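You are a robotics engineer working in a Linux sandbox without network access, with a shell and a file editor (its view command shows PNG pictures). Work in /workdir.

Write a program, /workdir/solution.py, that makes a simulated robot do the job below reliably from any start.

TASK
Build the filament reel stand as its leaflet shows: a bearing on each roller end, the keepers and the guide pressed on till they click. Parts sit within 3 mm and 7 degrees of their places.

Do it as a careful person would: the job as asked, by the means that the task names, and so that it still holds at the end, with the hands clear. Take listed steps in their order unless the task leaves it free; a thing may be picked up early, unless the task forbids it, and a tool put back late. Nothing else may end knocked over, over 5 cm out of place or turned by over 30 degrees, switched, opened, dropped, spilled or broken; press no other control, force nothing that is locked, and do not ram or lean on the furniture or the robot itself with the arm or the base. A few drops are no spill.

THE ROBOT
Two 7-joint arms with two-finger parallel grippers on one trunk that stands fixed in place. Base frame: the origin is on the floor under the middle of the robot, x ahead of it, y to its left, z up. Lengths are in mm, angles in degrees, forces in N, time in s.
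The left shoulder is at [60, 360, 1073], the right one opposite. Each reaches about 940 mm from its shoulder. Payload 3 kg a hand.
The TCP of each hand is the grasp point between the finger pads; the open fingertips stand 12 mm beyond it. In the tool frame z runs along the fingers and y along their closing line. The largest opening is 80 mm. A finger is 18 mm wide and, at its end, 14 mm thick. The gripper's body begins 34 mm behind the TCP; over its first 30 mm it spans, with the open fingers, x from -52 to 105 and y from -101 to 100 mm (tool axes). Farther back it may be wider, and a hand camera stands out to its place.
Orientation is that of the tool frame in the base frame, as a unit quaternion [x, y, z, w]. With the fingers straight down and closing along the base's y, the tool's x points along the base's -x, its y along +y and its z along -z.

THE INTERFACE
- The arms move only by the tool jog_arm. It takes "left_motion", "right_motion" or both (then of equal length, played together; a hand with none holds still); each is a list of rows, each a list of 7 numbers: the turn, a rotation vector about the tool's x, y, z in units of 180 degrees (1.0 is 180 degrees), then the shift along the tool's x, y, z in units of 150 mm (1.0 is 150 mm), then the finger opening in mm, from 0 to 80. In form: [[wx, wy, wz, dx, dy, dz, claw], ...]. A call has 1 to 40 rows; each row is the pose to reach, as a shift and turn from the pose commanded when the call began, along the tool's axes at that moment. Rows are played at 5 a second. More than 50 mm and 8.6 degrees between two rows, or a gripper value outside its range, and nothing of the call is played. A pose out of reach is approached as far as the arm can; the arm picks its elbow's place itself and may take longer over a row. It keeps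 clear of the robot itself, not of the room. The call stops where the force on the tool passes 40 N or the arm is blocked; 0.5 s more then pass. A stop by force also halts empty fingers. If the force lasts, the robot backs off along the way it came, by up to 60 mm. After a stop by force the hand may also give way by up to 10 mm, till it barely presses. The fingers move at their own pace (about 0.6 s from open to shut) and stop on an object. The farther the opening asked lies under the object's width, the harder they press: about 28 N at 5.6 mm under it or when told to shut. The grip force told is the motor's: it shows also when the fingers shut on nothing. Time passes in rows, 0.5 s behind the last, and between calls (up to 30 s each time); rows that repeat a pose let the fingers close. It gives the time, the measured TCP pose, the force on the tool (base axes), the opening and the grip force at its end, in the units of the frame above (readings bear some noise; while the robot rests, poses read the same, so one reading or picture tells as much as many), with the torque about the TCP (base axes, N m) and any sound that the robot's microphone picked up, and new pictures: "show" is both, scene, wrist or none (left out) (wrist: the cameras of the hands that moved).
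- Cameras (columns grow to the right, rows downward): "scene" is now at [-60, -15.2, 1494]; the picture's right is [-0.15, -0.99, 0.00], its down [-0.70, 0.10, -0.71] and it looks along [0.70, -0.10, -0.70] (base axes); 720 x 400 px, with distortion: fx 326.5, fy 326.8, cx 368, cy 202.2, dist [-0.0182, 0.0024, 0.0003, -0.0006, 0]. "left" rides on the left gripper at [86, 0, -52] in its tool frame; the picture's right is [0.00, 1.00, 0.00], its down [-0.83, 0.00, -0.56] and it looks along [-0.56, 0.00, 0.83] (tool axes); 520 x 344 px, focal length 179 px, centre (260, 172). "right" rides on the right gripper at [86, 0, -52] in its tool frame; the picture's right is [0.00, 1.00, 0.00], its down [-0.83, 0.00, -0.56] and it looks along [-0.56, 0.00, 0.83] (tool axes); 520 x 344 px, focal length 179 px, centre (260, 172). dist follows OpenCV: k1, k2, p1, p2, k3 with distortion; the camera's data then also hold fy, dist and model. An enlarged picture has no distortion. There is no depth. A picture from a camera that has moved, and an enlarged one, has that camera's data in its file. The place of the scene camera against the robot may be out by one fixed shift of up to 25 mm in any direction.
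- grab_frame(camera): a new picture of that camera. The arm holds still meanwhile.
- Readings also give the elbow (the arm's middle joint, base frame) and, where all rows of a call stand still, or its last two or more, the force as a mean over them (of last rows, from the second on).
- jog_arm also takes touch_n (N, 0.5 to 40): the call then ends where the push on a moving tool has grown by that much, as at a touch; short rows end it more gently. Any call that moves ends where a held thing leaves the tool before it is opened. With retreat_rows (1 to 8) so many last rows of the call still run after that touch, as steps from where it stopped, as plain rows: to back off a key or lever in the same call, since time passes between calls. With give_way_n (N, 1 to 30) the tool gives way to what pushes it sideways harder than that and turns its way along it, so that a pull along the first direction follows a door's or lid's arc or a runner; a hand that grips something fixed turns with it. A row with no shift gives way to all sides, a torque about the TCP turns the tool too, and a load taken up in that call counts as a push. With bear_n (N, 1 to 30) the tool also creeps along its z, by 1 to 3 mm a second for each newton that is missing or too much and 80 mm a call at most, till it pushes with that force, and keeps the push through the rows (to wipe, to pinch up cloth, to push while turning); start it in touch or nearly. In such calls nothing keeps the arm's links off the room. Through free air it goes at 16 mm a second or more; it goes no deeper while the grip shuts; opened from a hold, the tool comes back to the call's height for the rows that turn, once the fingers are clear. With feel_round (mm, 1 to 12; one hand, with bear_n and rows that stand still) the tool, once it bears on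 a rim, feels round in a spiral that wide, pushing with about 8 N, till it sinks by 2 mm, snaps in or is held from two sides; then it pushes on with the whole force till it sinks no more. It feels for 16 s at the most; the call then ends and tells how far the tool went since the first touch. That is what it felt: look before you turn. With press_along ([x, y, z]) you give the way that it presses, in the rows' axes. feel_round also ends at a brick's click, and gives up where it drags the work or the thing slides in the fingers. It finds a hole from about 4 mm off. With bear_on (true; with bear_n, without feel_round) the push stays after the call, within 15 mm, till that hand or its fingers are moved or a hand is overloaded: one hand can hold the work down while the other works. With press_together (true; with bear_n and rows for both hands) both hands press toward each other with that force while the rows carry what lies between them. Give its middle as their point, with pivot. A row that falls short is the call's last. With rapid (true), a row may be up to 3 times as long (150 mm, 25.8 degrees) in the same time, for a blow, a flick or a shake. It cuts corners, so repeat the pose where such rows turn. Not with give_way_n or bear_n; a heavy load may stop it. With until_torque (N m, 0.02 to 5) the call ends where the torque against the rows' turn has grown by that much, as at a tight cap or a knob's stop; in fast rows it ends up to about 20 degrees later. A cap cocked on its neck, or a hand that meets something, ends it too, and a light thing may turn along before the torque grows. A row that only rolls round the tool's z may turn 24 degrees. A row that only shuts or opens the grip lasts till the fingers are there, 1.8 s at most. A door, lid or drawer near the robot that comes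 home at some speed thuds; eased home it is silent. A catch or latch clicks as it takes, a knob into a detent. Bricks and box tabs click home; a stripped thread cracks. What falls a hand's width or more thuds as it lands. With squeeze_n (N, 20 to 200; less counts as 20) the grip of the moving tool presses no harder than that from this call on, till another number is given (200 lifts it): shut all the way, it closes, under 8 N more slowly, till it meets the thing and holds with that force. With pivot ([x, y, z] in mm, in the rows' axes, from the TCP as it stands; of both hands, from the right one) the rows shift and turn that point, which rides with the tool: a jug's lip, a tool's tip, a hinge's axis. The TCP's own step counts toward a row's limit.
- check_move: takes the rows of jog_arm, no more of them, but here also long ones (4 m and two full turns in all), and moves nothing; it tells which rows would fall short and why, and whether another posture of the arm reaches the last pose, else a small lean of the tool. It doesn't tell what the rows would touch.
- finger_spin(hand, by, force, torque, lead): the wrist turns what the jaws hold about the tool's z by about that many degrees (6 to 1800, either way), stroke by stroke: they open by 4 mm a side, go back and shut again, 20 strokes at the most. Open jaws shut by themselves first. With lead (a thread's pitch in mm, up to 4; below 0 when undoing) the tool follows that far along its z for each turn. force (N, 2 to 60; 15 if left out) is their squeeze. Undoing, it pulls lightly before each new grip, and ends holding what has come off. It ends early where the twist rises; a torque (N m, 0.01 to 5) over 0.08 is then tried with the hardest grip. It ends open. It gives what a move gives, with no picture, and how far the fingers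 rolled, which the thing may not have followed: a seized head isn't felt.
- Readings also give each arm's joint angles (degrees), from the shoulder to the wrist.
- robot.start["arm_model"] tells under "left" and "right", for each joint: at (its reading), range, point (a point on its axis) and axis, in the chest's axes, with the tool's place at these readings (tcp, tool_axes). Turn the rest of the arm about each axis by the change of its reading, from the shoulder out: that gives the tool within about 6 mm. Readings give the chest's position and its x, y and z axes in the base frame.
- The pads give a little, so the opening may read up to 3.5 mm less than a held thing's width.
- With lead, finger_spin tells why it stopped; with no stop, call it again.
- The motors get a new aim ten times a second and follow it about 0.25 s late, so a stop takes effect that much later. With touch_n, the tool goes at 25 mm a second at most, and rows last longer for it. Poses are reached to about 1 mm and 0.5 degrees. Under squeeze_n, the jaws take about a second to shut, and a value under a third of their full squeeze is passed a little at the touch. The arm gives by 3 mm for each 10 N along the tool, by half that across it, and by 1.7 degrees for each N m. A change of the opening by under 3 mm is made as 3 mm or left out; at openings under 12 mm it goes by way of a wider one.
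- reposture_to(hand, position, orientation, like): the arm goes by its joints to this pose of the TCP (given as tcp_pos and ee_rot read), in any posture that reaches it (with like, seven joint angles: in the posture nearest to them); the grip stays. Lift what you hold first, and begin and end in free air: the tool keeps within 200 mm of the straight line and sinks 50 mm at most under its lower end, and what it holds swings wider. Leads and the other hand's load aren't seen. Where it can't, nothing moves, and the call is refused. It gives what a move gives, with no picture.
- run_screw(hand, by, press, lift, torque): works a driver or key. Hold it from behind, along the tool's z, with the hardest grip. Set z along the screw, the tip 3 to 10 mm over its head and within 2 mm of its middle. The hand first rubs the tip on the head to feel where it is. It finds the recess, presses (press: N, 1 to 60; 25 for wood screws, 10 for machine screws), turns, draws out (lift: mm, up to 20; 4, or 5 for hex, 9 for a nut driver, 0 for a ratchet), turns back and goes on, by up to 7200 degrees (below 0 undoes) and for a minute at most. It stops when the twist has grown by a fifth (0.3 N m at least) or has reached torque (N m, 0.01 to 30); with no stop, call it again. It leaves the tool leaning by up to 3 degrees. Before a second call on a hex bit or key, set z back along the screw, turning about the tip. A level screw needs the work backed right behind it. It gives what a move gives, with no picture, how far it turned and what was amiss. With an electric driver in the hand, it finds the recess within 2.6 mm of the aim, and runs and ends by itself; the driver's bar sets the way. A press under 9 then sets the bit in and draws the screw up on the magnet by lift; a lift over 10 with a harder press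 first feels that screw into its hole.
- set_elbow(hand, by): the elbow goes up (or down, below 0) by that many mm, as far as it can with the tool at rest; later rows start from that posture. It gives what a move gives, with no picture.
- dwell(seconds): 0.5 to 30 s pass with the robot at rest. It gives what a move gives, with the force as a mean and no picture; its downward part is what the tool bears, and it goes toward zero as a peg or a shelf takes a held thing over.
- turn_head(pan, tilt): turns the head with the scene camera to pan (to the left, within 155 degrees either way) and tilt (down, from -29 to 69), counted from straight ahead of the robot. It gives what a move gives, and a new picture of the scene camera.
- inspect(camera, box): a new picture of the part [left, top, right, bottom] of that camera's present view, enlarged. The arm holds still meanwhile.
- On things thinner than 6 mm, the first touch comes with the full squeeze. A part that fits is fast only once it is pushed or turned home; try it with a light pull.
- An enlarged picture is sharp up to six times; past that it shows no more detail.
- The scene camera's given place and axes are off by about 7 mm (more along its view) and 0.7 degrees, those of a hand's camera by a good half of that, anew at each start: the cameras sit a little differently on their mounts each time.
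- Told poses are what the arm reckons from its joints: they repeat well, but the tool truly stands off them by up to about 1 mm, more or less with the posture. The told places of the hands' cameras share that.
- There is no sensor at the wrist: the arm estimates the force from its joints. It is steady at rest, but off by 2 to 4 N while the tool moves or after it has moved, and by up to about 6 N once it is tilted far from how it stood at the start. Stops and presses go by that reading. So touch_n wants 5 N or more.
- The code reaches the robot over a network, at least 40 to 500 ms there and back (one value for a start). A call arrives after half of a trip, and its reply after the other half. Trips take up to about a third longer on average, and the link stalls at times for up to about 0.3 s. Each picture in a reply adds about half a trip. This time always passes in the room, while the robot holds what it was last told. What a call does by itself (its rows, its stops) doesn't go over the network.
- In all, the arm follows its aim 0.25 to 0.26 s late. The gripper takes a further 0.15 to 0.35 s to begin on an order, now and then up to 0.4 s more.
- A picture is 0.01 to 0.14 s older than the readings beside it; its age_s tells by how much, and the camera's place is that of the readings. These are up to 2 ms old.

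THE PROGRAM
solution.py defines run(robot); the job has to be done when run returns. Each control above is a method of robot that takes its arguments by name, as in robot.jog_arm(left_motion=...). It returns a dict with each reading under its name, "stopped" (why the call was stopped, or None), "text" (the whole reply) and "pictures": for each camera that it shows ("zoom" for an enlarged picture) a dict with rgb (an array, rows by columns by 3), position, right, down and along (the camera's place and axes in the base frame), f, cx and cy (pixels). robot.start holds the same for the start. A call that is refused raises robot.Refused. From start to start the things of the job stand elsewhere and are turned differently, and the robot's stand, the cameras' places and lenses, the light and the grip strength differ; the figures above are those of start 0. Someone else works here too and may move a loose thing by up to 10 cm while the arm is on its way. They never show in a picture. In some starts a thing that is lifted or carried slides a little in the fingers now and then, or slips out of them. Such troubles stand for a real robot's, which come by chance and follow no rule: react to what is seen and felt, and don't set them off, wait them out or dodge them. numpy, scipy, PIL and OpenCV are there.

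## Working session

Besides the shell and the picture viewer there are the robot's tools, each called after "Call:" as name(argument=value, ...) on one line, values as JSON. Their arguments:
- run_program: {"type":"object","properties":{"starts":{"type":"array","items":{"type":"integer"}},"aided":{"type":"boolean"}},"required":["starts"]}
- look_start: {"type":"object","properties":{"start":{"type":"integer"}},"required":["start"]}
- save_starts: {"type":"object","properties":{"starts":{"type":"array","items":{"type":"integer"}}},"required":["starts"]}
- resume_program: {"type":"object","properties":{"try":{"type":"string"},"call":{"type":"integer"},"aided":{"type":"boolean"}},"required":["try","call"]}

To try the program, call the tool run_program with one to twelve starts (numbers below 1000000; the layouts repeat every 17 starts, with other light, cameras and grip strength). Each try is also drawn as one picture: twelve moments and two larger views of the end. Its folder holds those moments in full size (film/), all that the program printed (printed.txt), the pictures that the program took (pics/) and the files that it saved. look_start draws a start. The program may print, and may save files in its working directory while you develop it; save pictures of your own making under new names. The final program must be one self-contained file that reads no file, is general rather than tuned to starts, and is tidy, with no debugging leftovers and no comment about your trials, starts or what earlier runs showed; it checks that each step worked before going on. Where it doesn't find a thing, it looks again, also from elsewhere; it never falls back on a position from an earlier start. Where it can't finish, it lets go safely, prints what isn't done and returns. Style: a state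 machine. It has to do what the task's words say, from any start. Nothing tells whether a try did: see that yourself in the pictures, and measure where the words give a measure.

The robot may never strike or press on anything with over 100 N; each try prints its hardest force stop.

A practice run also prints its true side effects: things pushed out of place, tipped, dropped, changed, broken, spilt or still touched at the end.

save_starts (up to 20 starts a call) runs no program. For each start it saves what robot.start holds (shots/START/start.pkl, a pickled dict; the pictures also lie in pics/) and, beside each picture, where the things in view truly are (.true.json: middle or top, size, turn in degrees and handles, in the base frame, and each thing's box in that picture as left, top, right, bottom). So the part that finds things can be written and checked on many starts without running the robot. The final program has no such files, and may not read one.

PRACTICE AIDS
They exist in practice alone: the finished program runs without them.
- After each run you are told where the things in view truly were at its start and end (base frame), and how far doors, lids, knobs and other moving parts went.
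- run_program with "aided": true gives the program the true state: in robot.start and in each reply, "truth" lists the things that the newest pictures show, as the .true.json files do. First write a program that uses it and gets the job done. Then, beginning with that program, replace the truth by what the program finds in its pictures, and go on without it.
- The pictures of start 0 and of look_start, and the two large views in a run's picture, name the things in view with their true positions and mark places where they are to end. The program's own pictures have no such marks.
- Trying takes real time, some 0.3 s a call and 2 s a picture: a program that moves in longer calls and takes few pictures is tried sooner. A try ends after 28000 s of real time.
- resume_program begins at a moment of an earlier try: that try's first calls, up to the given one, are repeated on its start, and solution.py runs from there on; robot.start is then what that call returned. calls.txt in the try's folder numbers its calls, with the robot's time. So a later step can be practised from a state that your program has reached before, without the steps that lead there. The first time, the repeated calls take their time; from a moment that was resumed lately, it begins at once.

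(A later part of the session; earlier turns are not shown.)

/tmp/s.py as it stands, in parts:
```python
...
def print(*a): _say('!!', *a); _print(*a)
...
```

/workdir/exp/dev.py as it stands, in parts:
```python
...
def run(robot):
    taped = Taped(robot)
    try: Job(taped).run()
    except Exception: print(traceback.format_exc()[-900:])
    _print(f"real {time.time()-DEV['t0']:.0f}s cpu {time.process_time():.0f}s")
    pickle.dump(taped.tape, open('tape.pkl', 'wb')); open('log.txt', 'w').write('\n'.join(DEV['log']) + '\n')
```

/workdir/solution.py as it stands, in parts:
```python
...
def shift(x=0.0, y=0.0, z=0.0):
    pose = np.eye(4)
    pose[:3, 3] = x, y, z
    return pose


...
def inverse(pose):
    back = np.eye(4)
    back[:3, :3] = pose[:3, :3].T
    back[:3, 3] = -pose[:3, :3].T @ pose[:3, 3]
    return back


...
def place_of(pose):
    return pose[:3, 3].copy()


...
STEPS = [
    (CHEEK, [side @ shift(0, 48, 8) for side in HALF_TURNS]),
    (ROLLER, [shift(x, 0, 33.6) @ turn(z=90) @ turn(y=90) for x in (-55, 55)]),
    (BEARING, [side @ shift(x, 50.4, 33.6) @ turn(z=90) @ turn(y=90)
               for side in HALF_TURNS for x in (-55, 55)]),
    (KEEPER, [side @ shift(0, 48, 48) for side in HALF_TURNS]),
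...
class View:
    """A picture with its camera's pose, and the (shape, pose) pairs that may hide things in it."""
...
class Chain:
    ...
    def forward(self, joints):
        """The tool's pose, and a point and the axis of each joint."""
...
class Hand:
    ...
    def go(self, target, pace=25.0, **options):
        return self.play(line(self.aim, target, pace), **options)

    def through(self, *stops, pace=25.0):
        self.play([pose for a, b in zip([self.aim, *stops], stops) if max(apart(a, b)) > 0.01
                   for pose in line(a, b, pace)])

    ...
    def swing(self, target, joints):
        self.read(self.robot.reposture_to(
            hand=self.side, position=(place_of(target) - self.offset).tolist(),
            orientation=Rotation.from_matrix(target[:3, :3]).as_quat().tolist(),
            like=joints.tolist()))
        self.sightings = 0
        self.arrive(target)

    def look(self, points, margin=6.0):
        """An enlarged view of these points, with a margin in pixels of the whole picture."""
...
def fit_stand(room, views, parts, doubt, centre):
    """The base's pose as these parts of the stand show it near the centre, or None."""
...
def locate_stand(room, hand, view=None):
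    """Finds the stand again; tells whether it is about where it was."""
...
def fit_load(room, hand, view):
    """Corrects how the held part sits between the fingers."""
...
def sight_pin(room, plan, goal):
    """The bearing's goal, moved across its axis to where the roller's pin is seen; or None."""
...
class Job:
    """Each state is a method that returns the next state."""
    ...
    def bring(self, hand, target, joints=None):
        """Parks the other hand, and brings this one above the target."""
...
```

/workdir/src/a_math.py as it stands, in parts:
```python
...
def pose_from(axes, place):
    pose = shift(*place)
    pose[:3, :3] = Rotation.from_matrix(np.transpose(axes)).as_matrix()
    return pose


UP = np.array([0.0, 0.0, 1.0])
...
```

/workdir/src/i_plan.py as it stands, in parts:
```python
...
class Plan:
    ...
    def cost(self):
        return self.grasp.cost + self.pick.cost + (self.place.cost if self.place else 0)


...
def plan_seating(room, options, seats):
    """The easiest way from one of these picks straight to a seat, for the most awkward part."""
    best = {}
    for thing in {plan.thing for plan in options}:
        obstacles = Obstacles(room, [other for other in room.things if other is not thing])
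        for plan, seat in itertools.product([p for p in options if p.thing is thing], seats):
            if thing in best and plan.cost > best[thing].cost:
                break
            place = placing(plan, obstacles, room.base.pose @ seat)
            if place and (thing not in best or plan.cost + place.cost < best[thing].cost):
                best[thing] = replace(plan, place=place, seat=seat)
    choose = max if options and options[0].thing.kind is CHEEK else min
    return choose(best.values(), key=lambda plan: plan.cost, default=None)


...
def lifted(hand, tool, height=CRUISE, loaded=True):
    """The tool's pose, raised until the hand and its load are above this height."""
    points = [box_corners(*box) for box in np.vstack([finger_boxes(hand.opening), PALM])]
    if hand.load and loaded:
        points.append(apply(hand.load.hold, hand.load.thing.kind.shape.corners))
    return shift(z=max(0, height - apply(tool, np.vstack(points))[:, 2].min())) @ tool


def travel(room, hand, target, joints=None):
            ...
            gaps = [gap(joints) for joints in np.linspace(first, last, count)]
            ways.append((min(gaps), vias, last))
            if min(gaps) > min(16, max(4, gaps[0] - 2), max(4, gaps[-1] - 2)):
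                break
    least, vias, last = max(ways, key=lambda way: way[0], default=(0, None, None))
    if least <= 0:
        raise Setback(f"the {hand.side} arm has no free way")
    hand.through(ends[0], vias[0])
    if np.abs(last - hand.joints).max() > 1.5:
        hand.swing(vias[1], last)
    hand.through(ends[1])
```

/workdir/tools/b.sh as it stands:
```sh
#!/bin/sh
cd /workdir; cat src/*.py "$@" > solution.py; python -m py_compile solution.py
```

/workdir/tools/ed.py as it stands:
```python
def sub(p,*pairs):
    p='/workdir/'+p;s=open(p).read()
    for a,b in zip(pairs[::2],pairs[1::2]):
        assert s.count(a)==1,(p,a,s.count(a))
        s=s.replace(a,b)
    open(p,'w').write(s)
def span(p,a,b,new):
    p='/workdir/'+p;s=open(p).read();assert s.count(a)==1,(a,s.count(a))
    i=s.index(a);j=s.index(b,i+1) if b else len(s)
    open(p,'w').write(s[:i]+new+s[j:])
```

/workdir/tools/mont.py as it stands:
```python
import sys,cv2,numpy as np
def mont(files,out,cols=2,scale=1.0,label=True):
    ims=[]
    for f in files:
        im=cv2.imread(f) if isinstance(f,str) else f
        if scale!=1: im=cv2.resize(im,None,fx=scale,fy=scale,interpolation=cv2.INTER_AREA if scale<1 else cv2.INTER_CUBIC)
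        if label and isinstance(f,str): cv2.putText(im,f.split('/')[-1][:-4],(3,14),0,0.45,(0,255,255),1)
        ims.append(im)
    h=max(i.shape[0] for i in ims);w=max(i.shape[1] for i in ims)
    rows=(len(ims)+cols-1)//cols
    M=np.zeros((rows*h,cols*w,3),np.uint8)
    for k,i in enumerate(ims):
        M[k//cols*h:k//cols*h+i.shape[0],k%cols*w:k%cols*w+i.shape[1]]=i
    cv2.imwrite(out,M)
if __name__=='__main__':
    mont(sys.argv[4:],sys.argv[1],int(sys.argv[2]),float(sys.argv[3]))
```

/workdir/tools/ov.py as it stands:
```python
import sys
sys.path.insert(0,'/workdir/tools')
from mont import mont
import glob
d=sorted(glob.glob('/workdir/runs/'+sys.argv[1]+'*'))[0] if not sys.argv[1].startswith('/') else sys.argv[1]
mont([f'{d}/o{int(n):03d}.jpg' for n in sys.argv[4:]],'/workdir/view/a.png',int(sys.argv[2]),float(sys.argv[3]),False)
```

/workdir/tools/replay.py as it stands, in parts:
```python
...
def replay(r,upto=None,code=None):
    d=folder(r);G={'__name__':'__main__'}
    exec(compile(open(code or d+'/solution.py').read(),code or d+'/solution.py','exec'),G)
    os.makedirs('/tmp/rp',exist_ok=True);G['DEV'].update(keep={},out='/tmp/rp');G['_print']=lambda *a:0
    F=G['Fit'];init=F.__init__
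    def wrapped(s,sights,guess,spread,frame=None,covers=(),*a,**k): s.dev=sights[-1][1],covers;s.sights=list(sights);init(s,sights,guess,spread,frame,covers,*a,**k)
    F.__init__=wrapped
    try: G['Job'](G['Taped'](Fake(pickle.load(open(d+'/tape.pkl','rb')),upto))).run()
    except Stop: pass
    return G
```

```bash
cd /workdir && grep -v '~' runs/022_start20/log.txt | tail -75 | cut -c1-170
```

```text
c176 load bearing #89 s0.82 m0.82 at[ 563.5 -158.9  789.8] d[-0.01  0.01  0.   -0.    0.   -0.  ]
c176 pin #90 s0.86 m0.86 at[ 573.5 -150.3  774. ] d[ 0.   0.8  0.  -0.   0.   0. ]
c178 load bearing #91 s0.74 m0.74 at[ 565.3 -156.8  774.6] d[-0.   -0.02  0.    0.    0.   -0.  ]
c178 pin #92 s0.88 m0.88 at[ 573.6 -150.5  774.2] d[ 0.22 -0.18  0.   -0.   -0.   -0.  ]
c180 load bearing #93 s0.74 m0.74 at[ 569.9 -152.2  774.2] d[ 0.   -0.01  0.   -0.    0.   -0.  ]
c180 pin #94 s0.88 m0.88 at[ 573.1 -149.8  774.2] d[-0.03  0.83  0.   -0.   -0.    0.  ]
c180 miss [0.02 0.01 4.04] [-0.01  0.85  4.04]
c188 stand #95 s0.66 m0.64 at[ 647.6 -163.7  740.5] d[ 0.48  1.81  0.53 -0.02  0.03 -0.51]
c188 sits bearing #96 s0.81 m0.81 at[ 574.6 -149.4  773.9] d[ 0.16 -0.16 -0.24  0.08 -0.02 -0.02]
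c188 == choose t234
c188 == drag cheek right at[ 609. -194.  783.] lean0 cost0.0 to[ 632. -132.  740.    0.   -0.    0.] t234
c192 stand #97 s0.69 m0.68 at[ 646.7 -164.4  740.4] d[-0.63  0.38  0.41  0.08  0.06 -0.4 ]
c196 closed 11.5
c201 stand #98 s0.66 m0.65 at[ 632.9 -132.   740.4] d[ 0.82 -0.62  0.36 -0.06  0.05 -1.17]
c201 == choose t258
c201 == take bearing left at[644.  95. 776.] lean55 cost3.2 seat[55.  50.4 33.6] t258
c205 locate bearing #99 s0.65 m0.65 at[642.4  91.8 761.5] d[ 0.11  0.63  0.   -0.   -0.    2.47]
c208 felt 1.16
c211 locate bearing #100 s0.71 m0.71 at[642.6  91.3 761.5] d[ 0.14 -0.48  0.01 -0.   -0.    2.3 ]
c213 closed 20.4
c214 == fit t276
c217 load bearing #101 s0.73 m0.73 at[689.6 -61.5 838.5] d[-0.27  0.24 -0.    0.    0.   -0.  ]
c217 stand #102 s0.75 m0.74 at[ 631.6 -134.   740.3] d[-1.27 -2.    0.28 -0.01 -0.02 -0.06]
c219 load bearing #103 s0.80 m0.80 at[688.5 -72.1 790.2] d[ 0.45 -0.07 -0.   -0.   -0.    0.  ]
c219 pin #104 s0.82 m0.82 at[687.6 -85.  773.9] d[-0.01 -0.24  0.   -0.    0.   -0.  ]
c221 load bearing #105 s0.73 m0.73 at[687.8 -74.8 774.3] d[ 0.   -0.01 -0.   -0.   -0.    0.  ]
c221 pin #106 s0.77 m0.76 at[687.7 -85.  774.2] d[ 0.36  0.09  0.   -0.   -0.    0.  ]
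c223 load bearing #107 s0.73 m0.73 at[687.7 -80.8 774.7] d[-0.    0.04 -0.   -0.    0.   -0.  ]
c223 pin #108 s0.61 m0.61 at[687.4 -85.  774.3] d[ 0.06 -0.28  0.   -0.   -0.    0.  ]
c223 miss [0.45 0.19 4.23] [ 0.51 -0.09  4.23]
c226 stand #109 s0.77 m0.77 at[ 631.4 -134.   740.2] d[-0.21 -0.    0.22  0.04 -0.03  0.05]
c228 load bearing #110 s0.81 m0.81 at[687.4 -72.4 789.9] d[ 0.01  0.01 -0.   -0.   -0.    0.  ]
c228 pin #111 s0.82 m0.82 at[687.4 -85.  774. ] d[ 0.15 -0.23  0.   -0.    0.    0.  ]
c230 load bearing #112 s0.74 m0.74 at[687.7 -74.5 774.2] d[-0.01  0.01 -0.   -0.   -0.    0.  ]
c230 pin #113 s0.76 m0.76 at[687.5 -85.  774.2] d[ 0.15  0.08  0.   -0.   -0.    0.  ]
c232 load bearing #114 s0.74 m0.74 at[687.7 -80.9 774.8] d[-0.05  0.05 -0.    0.   -0.    0.  ]
c232 pin #115 s0.76 m0.76 at[687.3 -85.  774.2] d[ 0.05 -0.15  0.   -0.   -0.    0.  ]
c232 miss [0.55 0.28 4.13] [0.6  0.12 4.13]
c235 stand #116 s0.75 m0.74 at[ 631.3 -133.7  740.4] d[-0.13  0.32  0.43  0.03 -0.11  0.1 ]
c237 load bearing #117 s0.81 m0.81 at[687.9 -71.7 790.5] d[ 0.04  0.   -0.    0.   -0.   -0.  ]
c237 pin #118 s0.81 m0.80 at[687.1 -84.6 773.9] d[-0.19 -0.31  0.   -0.    0.    0.  ]
c239 load bearing #119 s0.75 m0.75 at[687.7 -73.9 774.6] d[-0.03 -0.   -0.   -0.   -0.   -0.  ]
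c239 pin #120 s0.82 m0.82 at[687.1 -84.6 774.4] d[ 0.45  0.    0.   -0.   -0.   -0.  ]
c241 load bearing #121 s0.74 m0.74 at[687.3 -80.1 774.8] d[-0.    0.01 -0.    0.   -0.    0.  ]
c241 pin #122 s0.85 m0.85 at[686.9 -84.6 774.2] d[-0.21 -0.14  0.   -0.   -0.   -0.  ]
c241 miss [0.66 0.27 4.51] [0.45 0.13 4.51]
c244 stand #123 s0.77 m0.77 at[ 630.9 -133.8  740.2] d[-0.43 -0.03  0.23  0.01 -0.09  0.19]
c246 load bearing #124 s0.82 m0.82 at[687.3 -71.7 789.6] d[ 0.03 -0.02 -0.   -0.   -0.    0.  ]
c246 pin #125 s0.82 m0.82 at[686.3 -84.5 773.9] d[-0.02 -0.47  0.   -0.    0.   -0.  ]
c248 load bearing #126 s0.74 m0.74 at[686.2 -73.7 773.7] d[-0.03  0.02 -0.    0.   -0.   -0.  ]
c248 pin #127 s0.80 m0.80 at[686.3 -84.5 774.1] d[ 0.27  0.01  0.   -0.   -0.    0.  ]
c250 load bearing #128 s0.75 m0.75 at[686.8 -80.4 774.7] d[-0.01  0.02 -0.    0.   -0.   -0.  ]
c250 pin #129 s0.85 m0.85 at[686.5 -84.5 774.1] d[-0.05  0.15  0.   -0.   -0.    0.  ]
c250 miss [0.63 0.28 4.08] [0.58 0.43 4.08]
c253 stand #130 s0.74 m0.74 at[ 630.4 -133.6  740.2] d[-0.45  0.16  0.2   0.03 -0.06  0.06]
c255 load bearing #131 s0.81 m0.81 at[686.3 -71.7 789.9] d[ 0.03 -0.01 -0.   -0.   -0.    0.  ]
c255 pin #132 s0.83 m0.83 at[686.2 -84.3 773.9] d[ 0.04 -0.17  0.   -0.    0.    0.  ]
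c257 load bearing #133 s0.74 m0.74 at[686.7 -73.2 774.2] d[-0.01 -0.01 -0.    0.   -0.   -0.  ]
c257 pin #134 s0.79 m0.79 at[686.2 -84.3 774.2] d[ 0.31  0.08  0.   -0.   -0.   -0.  ]
c259 load bearing #135 s0.75 m0.75 at[686.5 -79.6 775. ] d[ 0.01  0.01 -0.    0.   -0.   -0.  ]
c259 pin #136 s0.77 m0.77 at[686.1 -84.3 774.4] d[ 0.15 -0.12  0.   -0.   -0.   -0.  ]
c259 miss [0.6  0.27 4.69] [0.75 0.16 4.69]
c262 stand #137 s0.80 m0.80 at[ 630.5 -133.8  740.1] d[ 0.09 -0.11  0.1   0.01 -0.06  0.11]
!! Setback: the bearing does not go onto its pin
c262 == recover t324
c263 == set_down t325
!! Setback: it found no way there; nothing moved
c264 == recover t325
c265 == set_down t326
!! Setback: it found no way there; nothing moved
c266 == recover t326
c267 == set_down t327
!! Setback: it found no way there; nothing moved
c268 == finish t327
!! Not done: bearing
```

```bash
cd /workdir && grep -v '~' runs/022_start29/log.txt | tail -32 | cut -c1-170; echo; grep -v '~' runs/022_start32/log.txt | tail -32 | cut -c1-170
```

```text
c111 closed 20.5
c112 == fit t152
c115 load bearing #52 s0.80 m0.80 at[638.5 -61.  836.4] d[-0.22 -0.03 -0.    0.    0.   -0.  ]
c115 stand #53 s0.71 m0.70 at[ 717.7 -108.4  739.8] d[-0.2  -1.17 -0.21  0.04 -0.03  0.06]
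c117 load bearing #54 s0.73 m0.73 at[648.5 -61.6 790. ] d[ 0.27 -0.27  0.   -0.   -0.   -0.  ]
c117 pin #55 s0.89 m0.89 at[661.3 -59.4 773.5] d[ 0.15  0.14  0.   -0.    0.    0.  ]
c119 load bearing #56 s0.67 m0.67 at[650.6 -59.7 774. ] d[-0.42  0.45  0.   -0.   -0.   -0.  ]
c119 pin #57 s0.91 m0.91 at[661.3 -59.2 773.1] d[-0.42  0.13  0.   -0.   -0.    0.  ]
c121 load bearing #58 s0.68 m0.68 at[657.5 -59.7 773.4] d[ 0.  0.  0. -0. -0. -0.]
c121 pin #59 s0.98 m0.98 at[661.3 -59.3 773.3] d[ 0.22 -0.08  0.    0.    0.   -0.  ]
c121 miss [0.1  0.02 3.83] [ 0.31 -0.06  3.83]
c129 stand #60 s0.69 m0.69 at[ 718.2 -108.8  739.8] d[ 0.53 -0.39 -0.1   0.03  0.03 -0.02]
c129 sits bearing #61 s0.69 m0.69 at[661.9 -59.7 773.4] d[ 0.04  0.21 -0.07  0.04 -0.39  0.05]
c129 == choose t174
c129 == take bearing right at[659. 102. 776.] lean60 cost5.2 seat[ 55.  -50.4  33.6] t174
c133 locate bearing #62 s0.55 m0.55 at[661.6 108.1 761.5] d[ 1.19  1.17  0.01 -0.   -0.    0.52]
c136 felt 0.99
c139 locate bearing #63 s0.64 m0.63 at[661.5 108.  761.5] d[-0.1  -0.16  0.04  0.   -0.    0.98]
c141 closed 20.5
c142 == fit t194
!! Setback: it found no way there; nothing moved
c144 == recover t196
c145 == set_down t197
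!! Setback: it found no way there; nothing moved
c146 == recover t197
c147 == set_down t198
!! Setback: it found no way there; nothing moved
c148 == recover t198
c149 == set_down t199
!! Setback: it found no way there; nothing moved
c150 == finish t199
!! Not done: bearing

c29     STOP stopped in row 4 (right hand): the held thing left the tool; the commanded pose is now the measured one
!! Setback: the cheek left the right hand
c29 == recover t24
c29 == survey t24
c35 stand #22 s0.77 m0.77 at[ 702.1 -124.2  739.9] d[-0.39 -0.35 -0.11 -0.    0.05 -0.03]
c36 == choose t30
c36 == take cheek right at[ 708. -308.  775.] lean0 cost0.0 seat[ 0. 48.  8.] t30
c38 locate cheek #24 s0.78 m0.78 at[ 709.  -308.7  739.8] d[ 0.78 -0.68 -0.05 -0.01  0.03  0.09]
c42 closed 11.5
c42 == fit t39
c45 load cheek #25 s0.75 m0.75 at[ 699.  -171.5  820.6] d[-0.1  -0.   -0.16  0.03  0.05  0.01]
c45 stand #26 s0.76 m0.76 at[ 703.4 -124.4  739.7] d[ 1.34 -0.17 -0.3  -0.02 -0.01  0.06]
c47 load cheek #27 s0.75 m0.75 at[ 700.8 -150.1  769.7] d[ 0.01 -0.04 -0.02  0.05  0.04  0.03]
c47 stand #28 s0.66 m0.66 at[ 703.4 -124.2  739.8] d[-0.07  0.19 -0.15 -0.03 -0.01  0.03]
c49 touch 0.36
c50 pressed 0.26 False
c54 stand #29 s0.78 m0.78 at[ 703.3 -124.4  739.7] d[-0.12 -0.03 -0.24 -0.03 -0.02  0.04]
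c54 sits cheek #30 s0.72 m0.72 at[ 699.3 -172.1  747.9] d[ 0.15  0.09  0.18 -0.34  0.24  0.12]
c54 == choose t56
!! Setback: there is no way to fit a cheek
c54 == recover t56
c54 == survey t56
c58 stand #31 s0.76 m0.76 at[ 701.7 -124.   739.8] d[-1.75  0.32 -0.17 -0.04  0.06  0.12]
c58 == choose t62
!! Setback: there is no way to fit a cheek
c58 == recover t62
c58 == survey t62
c61 stand #32 s0.77 m0.77 at[ 701.9 -124.4  739.8] d[ 0.27 -0.37 -0.17 -0.04  0.05 -0.06]
c61 == choose t64
!! Setback: there is no way to fit a cheek
c61 == finish t64
!! Not done: cheek
```

```bash
cd /workdir && grep -v '~' runs/022_start32/log.txt | head -14 | cut -c1-170; sed -n 20,32p runs/022_start32/calls.txt | cut -c1-250; cat > /tmp/t.py <<'E'
import pickle,sys,numpy as np
np.set_printoptions(precision=1,suppress=True,linewidth=200)
import glob
d=sorted(glob.glob('/workdir/runs/'+sys.argv[1]+'*'))[0]
T=pickle.load(open(d+'/tape.pkl','rb'))
for i in range(int(sys.argv[2]),int(sys.argv[3])+1):
    n,k,r=T[i]
    side=k.get('hand') or k.get('camera') or ('left' if 'left_motion' in k else 'right')
    if isinstance(r,str): print(i,n,{a:np.array(b).round(2) if not isinstance(b,str) else b for a,b in k.items()},r);continue
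    if n=='inspect': print(i,n);continue
    m=k.get(side+'_motion')
    print(i,n[:4],side[0],f'{len(m)}r {np.array(m[-1])*[180,180,180,150,150,150,1]}' if m else '',{a:b for a,b in k.items() if a in('touch_n','bear_n')},np.array(r[side+'_tcp_pos']),'F',np.array(r[side+'_wrist_force']),'w',r[side+'_opening'],r[side+'_finger_force'],'j',np.array(r[side+'_joint angles']).round().astype(int),(r['stopped'] or '')[:60])
E
cp /tmp/t.py tools/tape.py; python tools/tape.py 022_start32 22 30;  python tools/tape.py 022_start29 140 150; python tools/tape.py 022_start20 260 270
```

```text
c0 == start t0
c3 calibrate #1 s0.94 m0.93 at[ 2.7 -1.4 -1.2] d[ 2.72 -1.37 -1.18  0.09  0.29 -0.37]
c6 calibrate #2 s0.95 m0.95 at[-1.1  0.4  1.7] d[-1.06  0.37  1.66 -0.13  0.06  0.04]
c7 == survey t4
c22 == choose t6
c22 == take cheek right at[851. -59. 775.] lean26 cost7.3 seat[ -0. -48.   8.] t6
c24 locate cheek #21 s0.80 m0.80 at[861.1 -26.3 739.9] d[ 2.61 -0.16 -0.01 -0.01  0.02  0.17]
c28 closed 11.5
c28 == fit t23
c29     STOP stopped in row 4 (right hand): the held thing left the tool; the commanded pose is now the measured one
!! Setback: the cheek left the right hand
c29 == recover t24
c29 == survey t24
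c35 stand #22 s0.77 m0.77 at[ 702.1 -124.2  739.9] d[-0.39 -0.35 -0.11 -0.    0.05 -0.03]
20 11.7 s inspect
21 12.1 s inspect
22 12.6 s inspect
23 16.9 s reposture_to
24 16.9 s inspect
25 18.4 s jog_arm
26 19.8 s jog_arm
27 21.6 s jog_arm
28 22.7 s jog_arm
29 24.1 s jog_arm
30 25.1 s jog_arm
31 27.5 s reposture_to
32 28.4 s jog_arm
22 inspect
23 repo r  {} [850.8 -59.3 853.9] F [ 0.4  0.9 -1.1] w 80.0 0.0 j [ 20  61   1  64 -11  30 -50] 
24 inspect
25 jog_ r 1r [ 0.   0.   0.   0.   0.   0.  33.2] {} [850.9 -59.4 854.4] F [ 0.6  1.6 -1.2] w 33.5 0.1 j [ 20  61   1  64 -11  30 -50] 
26 jog_ r 4r [-0.  -0.1 -0.2  7.7 20.  48.7 33.2] {} [852.5 -59.  801.3] F [ 0.3 -0.1  0.2] w 33.5 0.0 j [ 20  68   1  59 -12  28 -50] 
27 jog_ r 6r [ 0.   0.   0.   4.1 10.6 23.4 33.2] {'touch_n': 11} [852.4 -59.3 775.7] F [-0.3  0.7 -2. ] w 33.5 0.1 j [ 20  72   1  56 -12  27 -49] 
28 jog_ r 1r [0. 0. 0. 0. 0. 0. 0.] {} [852.8 -59.3 776.3] F [-0.8  1.4 -1.5] w 11.5 34.6 j [ 20  72   1  56 -12  28 -49] 
29 jog_ r 4r [  0.    0.    0.  -12.5 -32.4 -71.6   0. ] {} [852.8 -59.5 854.6] F [-1.7 -0.2 -1.8] w 0.0 23.6 j [ 20  61   2  63 -12  31 -50] stopped in row 4 (right hand): the held thing left the tool;
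30 jog_ r 2r [  0.    0.    0.   -5.5 -14.2 -31.5   0. ] {} [852.9 -59.6 888.9] F [-0.6 -0.3 -2.8] w 0.0 23.3 j [ 20  58   2  64 -12  33 -50] 
140 jog_ r 4r [ 0.7 -0.3 -0.3 -8.1 -0.4  4.4 33. ] {} [660.7 101.1 776.8] F [3.7 3.6 0.6] w 33.1 0.1 j [ 33  55   1  87 108  37  43] 
141 jog_ r 1r [ 0.  0.  0.  0.  0.  0. 17.] {} [660.6 101.1 776.8] F [3.7 3.5 0.6] w 20.5 21.0 j [ 33  55   1  87 108  37  43] 
142 jog_ r 4r [ 0.   0.   0.  10.4  0.  -6.  17. ] {} [661.5 101.2 788.5] F [ 4.2  0.8 -1.1] w 20.5 20.5 j [ 33  53   1  88 107  37  44] 
143 jog_ r 5r [  0.    0.    0.   81.3   0.  -46.9  17. ] {} [661.5 101.5 881.5] F [ 4.1  1.5 -1.4] w 20.5 20.1 j [ 33  42   1  94 100  36  52] 
144 reposture_to {'hand': 'right', 'position': array([ 638.8, -174.2,  871.5]), 'orientation': array([-0.1,  1. ,  0. ,  0.3]), 'like': array([  9.5,  24.4,   1.4, 124.7, -71.7,   2.7,  75.1])} it found no way there; nothing moved
145 jog_ r 1r [ 0.  0.  0.  0.  0.  0. 17.] {} [661.4 101.4 882.5] F [ 4.4  1.3 -0.9] w 20.5 20.7 j [ 33  42   1  94 100  36  52] 
146 reposture_to {'hand': 'right', 'position': array([ 611.9, -107.3,  847.5]), 'orientation': array([ 0.8, -0.3,  0.5,  0.2]), 'like': array([ 37. ,  33.6,   0.8, 113.8, -78.7,  61.6, -37.4])} it found no way there; nothing moved
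147 jog_ r 1r [ 0.  0.  0.  0.  0.  0. 17.] {} [661.5 101.4 882.4] F [ 4.4  1.3 -0.9] w 20.5 20.2 j [ 33  42   1  94 100  36  52] 
148 reposture_to {'hand': 'right', 'position': array([ 611.9, -107.3,  847.5]), 'orientation': array([ 0.8, -0.3,  0.5,  0.2]), 'like': array([ 37. ,  33.6,   0.8, 113.8, -78.7,  61.6, -37.4])} it found no way there; nothing moved
149 jog_ r 1r [ 0.  0.  0.  0.  0.  0. 17.] {} [661.5 101.4 882.4] F [ 4.4  1.3 -0.9] w 20.5 20.5 j [ 33  42   1  94 100  36  52] 
150 reposture_to {'hand': 'right', 'position': array([ 611.9, -107.3,  847.5]), 'orientation': array([ 0.8, -0.3,  0.5,  0.2]), 'like': array([ 37. ,  33.6,   0.8, 113.8, -78.7,  61.6, -37.4])} it found no way there; nothing moved
260 jog_ l 3r [ 0.  -0.  -0.   7.2 -0.  -4.9 17. ] {} [686.9 -56.6 778.9] F [ 1.  -0.5 -0.5] w 20.4 12.3 j [  28   55    3   82   52   36 -103] 
261 jog_ l 3r [  0.   -0.   -0.  -29.    0.1 -57.2  17. ] {} [686.7 -47.  842.2] F [ 0.9 -0.3  0.1] w 20.4 13.0 j [  28   47    1   88   51   40 -101] 
262 inspect
263 jog_ l 1r [ 0. -0. -0.  0.  0.  0. 17.] {} [686.8 -47.2 842.3] F [ 0.9 -0.3 -0.1] w 20.4 12.7 j [  28   47    1   88   51   40 -101] 
264 reposture_to {'hand': 'left', 'position': array([764.5, -80.1, 842. ]), 'orientation': array([ 0.7, -0.5,  0.4,  0.3]), 'like': array([29.1, 59.4, -1.3, 69.5, 82.1, 37.7, 69.7])} it found no way there; nothing moved
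265 jog_ l 1r [ 0.  0.  0.  0.  0.  0. 17.] {} [686.8 -47.2 842.2] F [ 0.8 -0.4 -0.1] w 20.4 13.1 j [  28   47    1   88   51   40 -101] 
266 reposture_to {'hand': 'left', 'position': array([764.5, -80.1, 842. ]), 'orientation': array([ 0.7, -0.5,  0.4,  0.3]), 'like': array([29.1, 59.4, -1.3, 69.5, 82.1, 37.7, 69.7])} it found no way there; nothing moved
267 jog_ l 1r [ 0.  0.  0.  0.  0.  0. 17.] {} [686.8 -47.2 842.3] F [ 0.8 -0.5  0. ] w 20.4 12.7 j [  28   47    1   88   51   40 -101] 
268 reposture_to {'hand': 'left', 'position': array([764.5, -80.1, 842. ]), 'orientation': array([ 0.7, -0.5,  0.4,  0.3]), 'like': array([29.1, 59.4, -1.3, 69.5, 82.1, 37.7, 69.7])} it found no way there; nothing moved
269 repo l  {} [ 450.1  470.6 1020. ] F [0.5 0.  1. ] w 20.4 13.2 j [-15 -21  -1 149   0  52 -16] Traceback (most recent call last):
  File "/workdir/tools/tape.py", line 7, in <module>
    n,k,r=T[i]
          ~^^^
IndexError: list index out of range
```

```bash
cd /workdir && ls runs/022_start32 runs/022_start32/film | head -70 | tr '\n' ' '; ls runs/022_start32/pics | head -70 | tr '\n' ' '; python - <<'E'
import pickle
T=pickle.load(open('/workdir/runs/022_start32/tape.pkl','rb'))
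for i in (28,29,30): print(T[i][2]['text'][:400].replace('\n',' | '),'\n')
E
python tools/ov.py 022_start32 2 1 21 22 23
```

```text
runs/022_start32: calls.txt film film.png log.txt o001.jpg o002.jpg o003.jpg o004.jpg o005.jpg o006.jpg o007.jpg o008.jpg o009.jpg o010.jpg o011.jpg o012.jpg o013.jpg o014.jpg o015.jpg o016.jpg o017.jpg o018.jpg o019.jpg o020.jpg o021.jpg o022.jpg o023.jpg o024.jpg o025.jpg o026.jpg o027.jpg o028.jpg o029.jpg o030.jpg o031.jpg o032.jpg pics printed.txt solution.py tape.pkl  runs/022_start32/film: 00_0s.png 01_5s.png 02_10s.png 03_17s.png 04_23s.png 05_28s.png 06_40s.png 07_46s.png 08_51s.png 09_56s.png 10_62s.png 11_67s.png 000_left.json 000_left.png 000_right.json 000_right.png 000_scene.json 000_scene.png 002_zoom.json 002_zoom.png 003_zoom.json 003_zoom.png 005_zoom.json 005_zoom.png 006_zoom.json 006_zoom.png 007_zoom.json 007_zoom.png 010_zoom.json 010_zoom.png 011_zoom.json 011_zoom.png 012_zoom.json 012_zoom.png 013_zoom.json 013_zoom.png 014_zoom.json 014_zoom.png 015_zoom.json 015_zoom.png 016_zoom.json 016_zoom.png 017_zoom.json 017_zoom.png 018_zoom.json 018_zoom.png 020_zoom.json 020_zoom.png 021_zoom.json 021_zoom.png 022_zoom.json 022_zoom.png 023_zoom.json 023_zoom.png 024_zoom.json 024_zoom.png 027_zoom.json 027_zoom.png 039_zoom.json 039_zoom.png 040_zoom.json 040_zoom.png 041_zoom.json 041_zoom.png 043_zoom.json 043_zoom.png 052_zoom.json 052_zoom.png 055_zoom.json 055_zoom.png 064_zoom.json 064_zoom.png 068_zoom.json 068_zoom.png 069_zoom.json 069_zoom.png 071_zoom.json 071_zoom.png 072_zoom.json 072_zoom.png t: 22.7 | left_tcp_pos: [449.8, 470.1, 1020.1] | left_ee_rot: [0.001, 1.0, -0.001, 0.001] | left_wrist_force: [0.6, -0.3, 2.5] | left_mean force: [0.66, -0.34, 2.57] | left_torque: [-0.23, 0.1, -0.03] | left_opening: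 80.0 | left_finger_force: 0.1 | left_joint angles: [-14.9, -21.2, -0.9, 149.0, -0.2, 52.1, -15.7] | left_elbow: [24.1, 352.1, 1396.9] | right_tcp_pos: [852.8, -59.3, 776.3] | right_ee_rot: [-0.621, 0.751,  

t: 24.1 | left_tcp_pos: [449.9, 470.0, 1020.1] | left_ee_rot: [0.001, 1.0, -0.001, 0.001] | left_wrist_force: [0.3, 0.6, 2.2] | left_torque: [-0.33, 0.05, -0.04] | left_opening: 80.0 | left_finger_force: 0.1 | left_joint angles: [-14.9, -21.1, -0.9, 149.0, -0.2, 52.1, -15.7] | left_elbow: [24.1, 352.1, 1396.9] | right_tcp_pos: [852.8, -59.5, 854.6] | right_ee_rot: [-0.621, 0.752, -0.109, 0.194] | right_wrist_force: [-1 

t: 25.1 | left_tcp_pos: [450.0, 470.0, 1020.1] | left_ee_rot: [0.001, 1.0, -0.001, 0.001] | left_wrist_force: [-0.5, 1.0, 2.2] | left_torque: [-0.37, 0.0, -0.07] | left_opening: 80.0 | left_finger_force: 0.0 | left_joint angles: [-14.9, -21.2, -0.9, 149.0, -0.2, 52.1, -15.7] | left_elbow: [24.1, 352.1, 1396.9] | right_tcp_pos: [852.9, -59.6, 888.9] | right_ee_rot: [-0.621, 0.752, -0.109, 0.194] | right_wrist_force: [-0 
```

View /workdir/view/a.png

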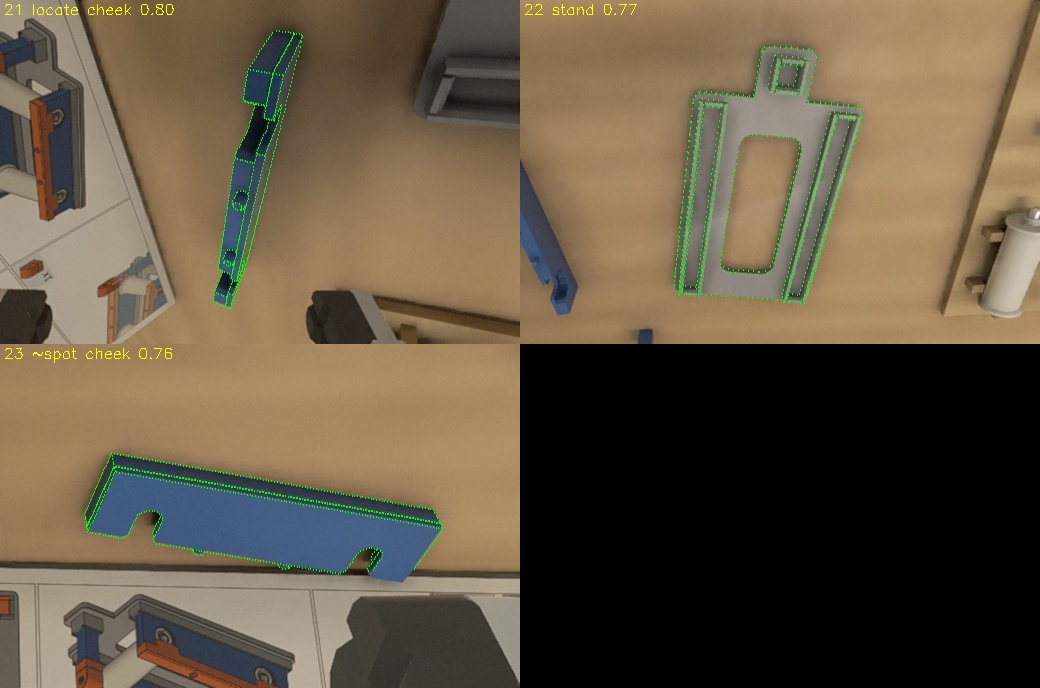

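```bash
cd /workdir && cat > exp/r1.py <<'E'

def note(*a): pass
def run(robot):
    r=robot.start
    def pose(r): return pose_from(Rotation.from_quat(r['right_ee_rot']).as_matrix().T,r['right_tcp_pos'])
    ims=[]
    for k in range(9):
        p=robot.inspect(camera='right',box=[130,60,390,232])['pictures']['zoom']
        ims.append(cv2.resize(p['rgb'][...,::-1],None,fx=.66,fy=.66))
        d=(UP*10)@pose(r)[:3,:3]/150
        r=robot.jog_arm(right_motion=[[0,0,0,*(d/2),0],[0,0,0,*d,0]])
        print(k,r['right_tcp_pos'],r['right_opening'],r['right_finger_force'],r['right_wrist_force'],r['stopped'],[l for l in r['text'].splitlines() if l.startswith('heard')])
    cv2.imwrite('m.png',np.vstack([np.hstack(ims[i:i+3]) for i in (0,3,6)]))
E
tools/b.sh exp/r1.py
```

```text
(no output)
```

Call:
resume_program(try="022_start32", call=28)

```text
start 32: the program ran to its end; ended at 32 s after 18 calls; force stops 0; side effects: none; picture: runs/023_start32/film.png
truly, at the start (base frame, mm): reel stand base middle [686.0, -123.0, 751.0], turned 175.0 degrees; side cheek middle [860.0, -26.0, 764.0], turned -103.0 degrees; side cheek middle [709.0, -309.0, 764.0], turned 14.0 degrees; reel roller middle [738.0, 160.0, 770.0], turned -86.0 degrees; black-sealed bearing middle [571.0, 145.0, 761.0], turned -86.0 degrees; black-sealed bearing middle [576.0, 81.0, 761.0], turned -86.0 degrees; reel roller middle [743.0, 90.0, 770.0], turned -86.0 degrees; black-sealed bearing middle [626.0, 149.0, 761.0], turned -86.0 degrees; black-sealed bearing middle [631.0, 85.0, 761.0], turned -86.0 degrees; guide post middle [843.0, -222.0, 767.0], turned -86.0 degrees; bearing keeper middle [733.0, -382.0, 761.0], turned -8.0 degrees; bearing keeper middle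 [726.0, -429.0, 761.0], turned -8.0 degrees; filament guide middle [907.0, -335.0, 754.0], turned -82.0 degrees; roller parts board middle [679.0, 121.0, 752.0], turned -86.0 degrees; keeper board middle [730.0, -407.0, 750.0], turned -98.0 degrees
truly, at the end (base frame, mm): reel stand base middle [686.0, -123.0, 751.0], turned 175.0 degrees; side cheek middle [917.0, -38.0, 746.0], turned -99.0 degrees; side cheek middle [709.0, -309.0, 764.0], turned 14.0 degrees; reel roller middle [738.0, 160.0, 770.0], turned -86.0 degrees; black-sealed bearing middle [571.0, 145.0, 761.0], turned -86.0 degrees; black-sealed bearing middle [576.0, 81.0, 761.0], turned -86.0 degrees; reel roller middle [743.0, 90.0, 770.0], turned -86.0 degrees; black-sealed bearing middle [626.0, 149.0, 761.0], turned -86.0 degrees; black-sealed bearing middle [631.0, 85.0, 761.0], turned -86.0 degrees; guide post middle [843.0, -222.0, 767.0], turned -86.0 degrees; bearing keeper middle [733.0, -382.0, 761.0], turned -8.0 degrees; bearing keeper middle [726.0, -429.0, 761.0], turned -8.0 degrees; filament guide middle [907.0, -335.0, 754.0], turned -82.0 degrees; reel stand leaflet middle [1039.0, -75.0, 873.0], turned -92.0 degrees; roller parts board middle [679.0, 121.0, 752.0], turned -86.0 degrees; keeper board middle [730.0, -407.0, 750.0], turned -98.0 degrees
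0 [851.8, -59.6, 784.9] 11.5 34.0 [-1.2, -0.4, -5.3] None []
1 [852.0, -59.5, 795.7] 11.5 33.8 [-0.8, -1.5, -2.8] None []
2 [852.5, -59.3, 805.4] 11.5 33.6 [-0.3, -1.5, -1.5] None []
3 [852.4, -59.6, 815.4] 11.5 34.3 [-0.1, -1.1, -2.5] None []
4 [852.4, -59.2, 825.7] 0.0 23.5 [-0.4, -1.7, -3.0] stopped in row 2 (right hand): the held thing left the tool; the commanded pose is now the measured one []
5 [852.4, -59.0, 835.7] 0.0 23.4 [-1.6, 0.7, -2.1] None []
6 [852.7, -58.8, 845.9] 0.0 23.5 [-0.3, 1.1, -3.3] None []
7 [852.6, -59.4, 855.9] 0.0 23.2 [-0.2, -1.0, -1.2] None []
8 [852.2, -59.4, 865.4] 0.0 23.6 [-0.7, 0.5, -1.3] None []
```

View /workdir/runs/023_start32/m.png

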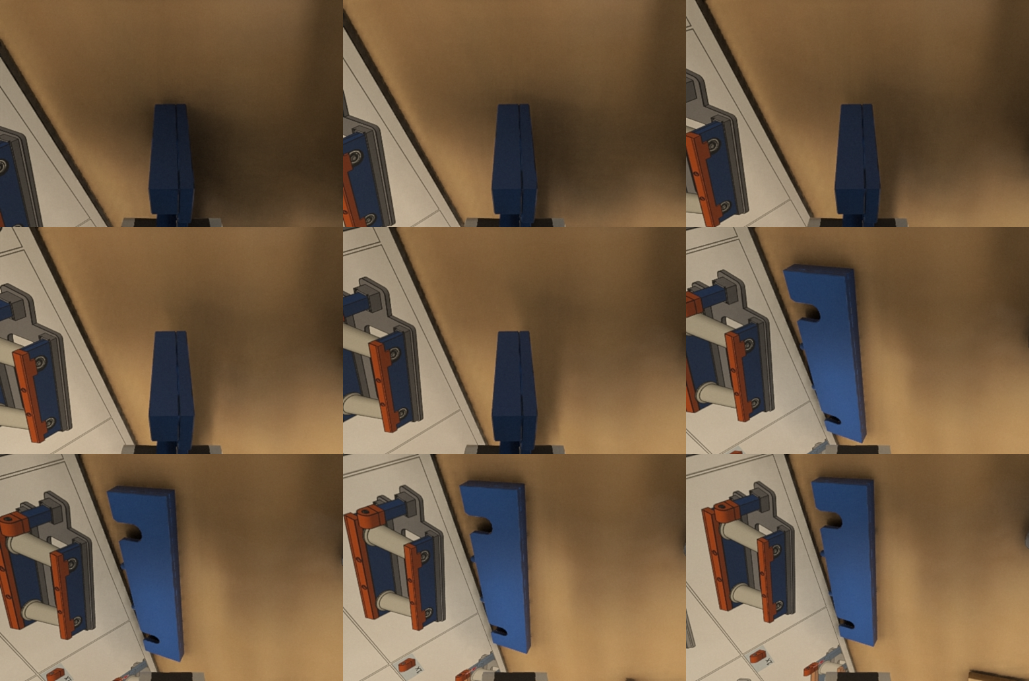

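```bash
cd /workdir && grep -h miss runs/022_*/log.txt; python tools/ov.py 022_start20 3 0.8 93 94 106 107 108 115
```

```text
c119 miss [-0.03  0.05  4.2 ] [ 0.38 -0.1   4.2 ]
c150 miss [0.11 0.23 4.35] [0.42 0.79 4.35]
c195 miss [0.29 0.34 4.66] [0.32 0.02 4.66]
c204 miss [0.45 0.22 4.18] [0.51 0.19 4.18]
c213 miss [0.7  0.16 4.1 ] [ 0.63 -0.01  4.11]
c222 miss [0.01 0.31 4.08] [0.18 0.03 4.08]
c255 miss [0.33 0.01 3.64] [ 0.17 -0.07  3.64]
c264 miss [ 0.29 -0.04  4.02] [0.22 0.02 4.02]
c123 miss [-0.39  0.18  4.2 ] [-0.51  0.5   4.2 ]
c132 miss [ 0.15 -0.27  3.96] [-0.14 -0.33  3.96]
c162 miss [ 0.05 -0.41  4.21] [ 0.26 -0.36  4.21]
c171 miss [-0.35  0.26  3.94] [-0.39  0.08  3.95]
c180 miss [0.02 0.01 4.04] [-0.01  0.85  4.04]
c223 miss [0.45 0.19 4.23] [ 0.51 -0.09  4.23]
c232 miss [0.55 0.28 4.13] [0.6  0.12 4.13]
c241 miss [0.66 0.27 4.51] [0.45 0.13 4.51]
c250 miss [0.63 0.28 4.08] [0.58 0.43 4.08]
c259 miss [0.6  0.27 4.69] [0.75 0.16 4.69]
c121 miss [0.1  0.02 3.83] [ 0.31 -0.06  3.83]
```

View /workdir/view/a.png

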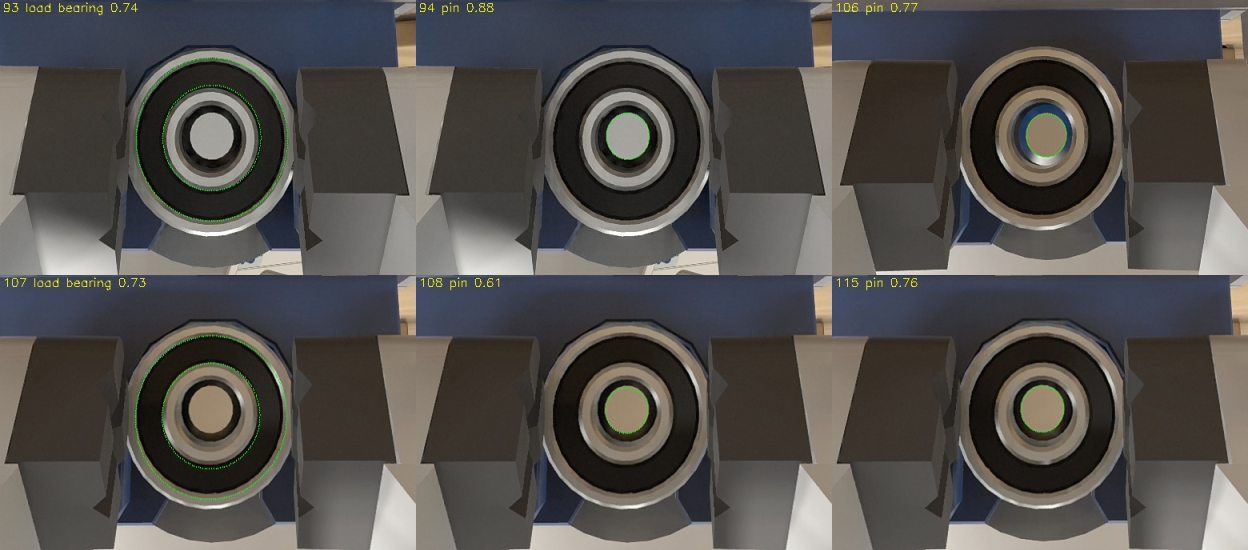

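```bash
cd /workdir && cat > tools/res.py <<'E'
"""usage: res.py RUN CALL [extra.py] : builds a dev solution.py that goes on from the state that begins after this call."""
import sys,pickle,io,base64,zlib,subprocess,re
sys.path.insert(0,'/workdir/tools')
from replay import replay
run,call=sys.argv[1],int(sys.argv[2])
G=replay(run,call);job=G['DEV']['job']
state=[l for l in G['DEV']['log'] if re.match(r'c\d+ == ',l)][-1].split()
print(state[:6])
seats={id(s):(i,j) for i,(k,ss) in enumerate(G['STEPS']) for j,s in enumerate(ss)}
class P(pickle.Pickler):
    def persistent_id(s,o):
        if isinstance(o,G['Kind']): return ('g',o.name.upper().replace(' ','_'))
        if isinstance(o,type) and G.get(o.__name__) is o and o.__module__=='__main__': return ('g',o.__name__)
        if id(o) in seats: return ('s',seats[id(o)])
        if isinstance(o,G['Taped']): return ('r',0)
        if isinstance(o,G['View']): return ('v',(o.focal,o.centre))
        if o is job.troubles: return ('t',0)
f=io.BytesIO();P(f).dump(job)
open('/tmp/state.py','w').write(f"\nSTATE = {state[2]!r}, {base64.b85encode(zlib.compress(f.getvalue()))!r}\n")
subprocess.run(['/workdir/tools/b.sh','exp/dev.py','/tmp/state.py',*sys.argv[3:]])
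E
python - <<'E'
import sys;sys.path.insert(0,'tools')
from ed import *
sub('exp/dev.py','''    try: Job(taped).run()
''','''    try: go_on(restore(taped) if STATE else Job(taped))
''','''def run(robot):
''','''STATE = None
def go_on(job): job.run()
def restore(robot):
    import io, base64
    class U(pickle.Unpickler):
        def persistent_load(s, p):
            t, v = p
            if t == 'v': return View(dict(rgb=np.zeros((344, 520, 3), np.uint8), f=v[0], cx=v[1][0] + .5, cy=v[1][1] + .5), np.eye(4))
            return globals()[v] if t == 'g' else STEPS[v[0]][1][v[1]] if t == 's' else robot if t == 'r' else (Setback, robot.Refused)
    job = U(io.BytesIO(zlib.decompress(base64.b85decode(STATE[1])))).load()
    job.start = getattr(job, STATE[0]); job.setbacks = 0
    return job
def run(robot):
''')
sub('src/i_plan.py','''    if np.abs(last - hand.joints).max() > 1.5:
        hand.swing(vias[1], last)
''','''    swept = np.abs(last - hand.joints)
    if swept.max() > 1.5:
        for joints in np.linspace(hand.joints, last, int(swept[:6].max() / 65) + 2)[1:-1]:
            hand.swing(chain.forward(joints)[0], joints)
        hand.swing(vias[1], last)
''','''        return self.grasp.cost + self.pick.cost + (self.place.cost if self.place else 0)
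''','''        cost = self.grasp.cost + self.pick.cost
        if self.place:
            cost += self.place.cost + np.abs(self.place.joints - self.pick.joints)[:6].max() / 120
        return cost
''','''            if place and (thing not in best or plan.cost + place.cost < best[thing].cost):
                best[thing] = replace(plan, place=place, seat=seat)
''','''            whole = replace(plan, place=place, seat=seat)
            if place and whole.cost <= best.get(thing, whole).cost:
                best[thing] = whole
''')
E
cat > exp/r2.py <<'E'

def go_on(job):
    room,plan=job.room,job.plan;hand,thing=plan.hand,plan.thing
    job.bring(hand, plan.place.tool(room.base.pose@plan.seat@shift(z=22)), plan.place.joints)
    view = hand.look(np.vstack([thing.corners, room.base.corners]), margin=12)
    fit_load(room, hand, view);locate_stand(room,hand,view)
    def truth():
        r=hand.robot.tape[-1][2]
        t=[t for t in r.get('truth',[]) if 'base' in t['name']]
        return np.r_[t[0].get('centre',t[0].get('middle'))[:2],t[0].get('yaw',0)] if t else np.zeros(3)
    def tool(out, up=0.3,side=0):
        return shift(*side*np.cross(UP,goal[:3,2]))@shift(z=up) @ goal @ shift(z=out) @ inverse(hold)
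    for up,side in [(0.3,0),(0,0),(0.9,0),(1.6,0),(-1,0),(0.3,0.9),(0.3,-1.5),(0.1,0),(0.1,0)]:
        goal, hold = room.base.pose @ plan.seat @ plan.place.twin, hand.load.hold
        for stops in ([(22, 30), (13, 16)], [(13, 0.3), (10.5, 0.3)]):
            hand.through(*[tool(*stop) for stop in stops], pace=12)
            goal, hold = sight_pin(room, plan, goal), hand.load.hold
        def depth():
            view=hand.look(thing.corners,margin=70)
            base=fit_stand(room,[view],room.stand,3,thing.middle)
            return (inverse(base@plan.seat)@thing.pose)[2,3] if base is not None else 99
        d0=depth();t0=truth()
        hand.through(tool(12.5,up,side), tool(9,up,side), tool(2.2,up,side), pace=1.7)
        pin = sight_pin(room, plan, goal)
        d1=depth()
        print(up,side,'miss',None if pin is None else place_of(inverse(pin) @ thing.pose),place_of(inverse(goal) @ thing.pose),'depth %.2f %.2f'%(d0,d1),truth()-t0,hand.robot.tape[-3][2]['left_wrist_force'],hand.width)
        hand.go(tool(13), 3)
        hand.go(lifted(hand, tool(22)))
        locate_stand(room, hand)
E
python tools/res.py 022_start20 214 exp/r2.py
```

```text
['c214', '==', 'fit', 't276']
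```

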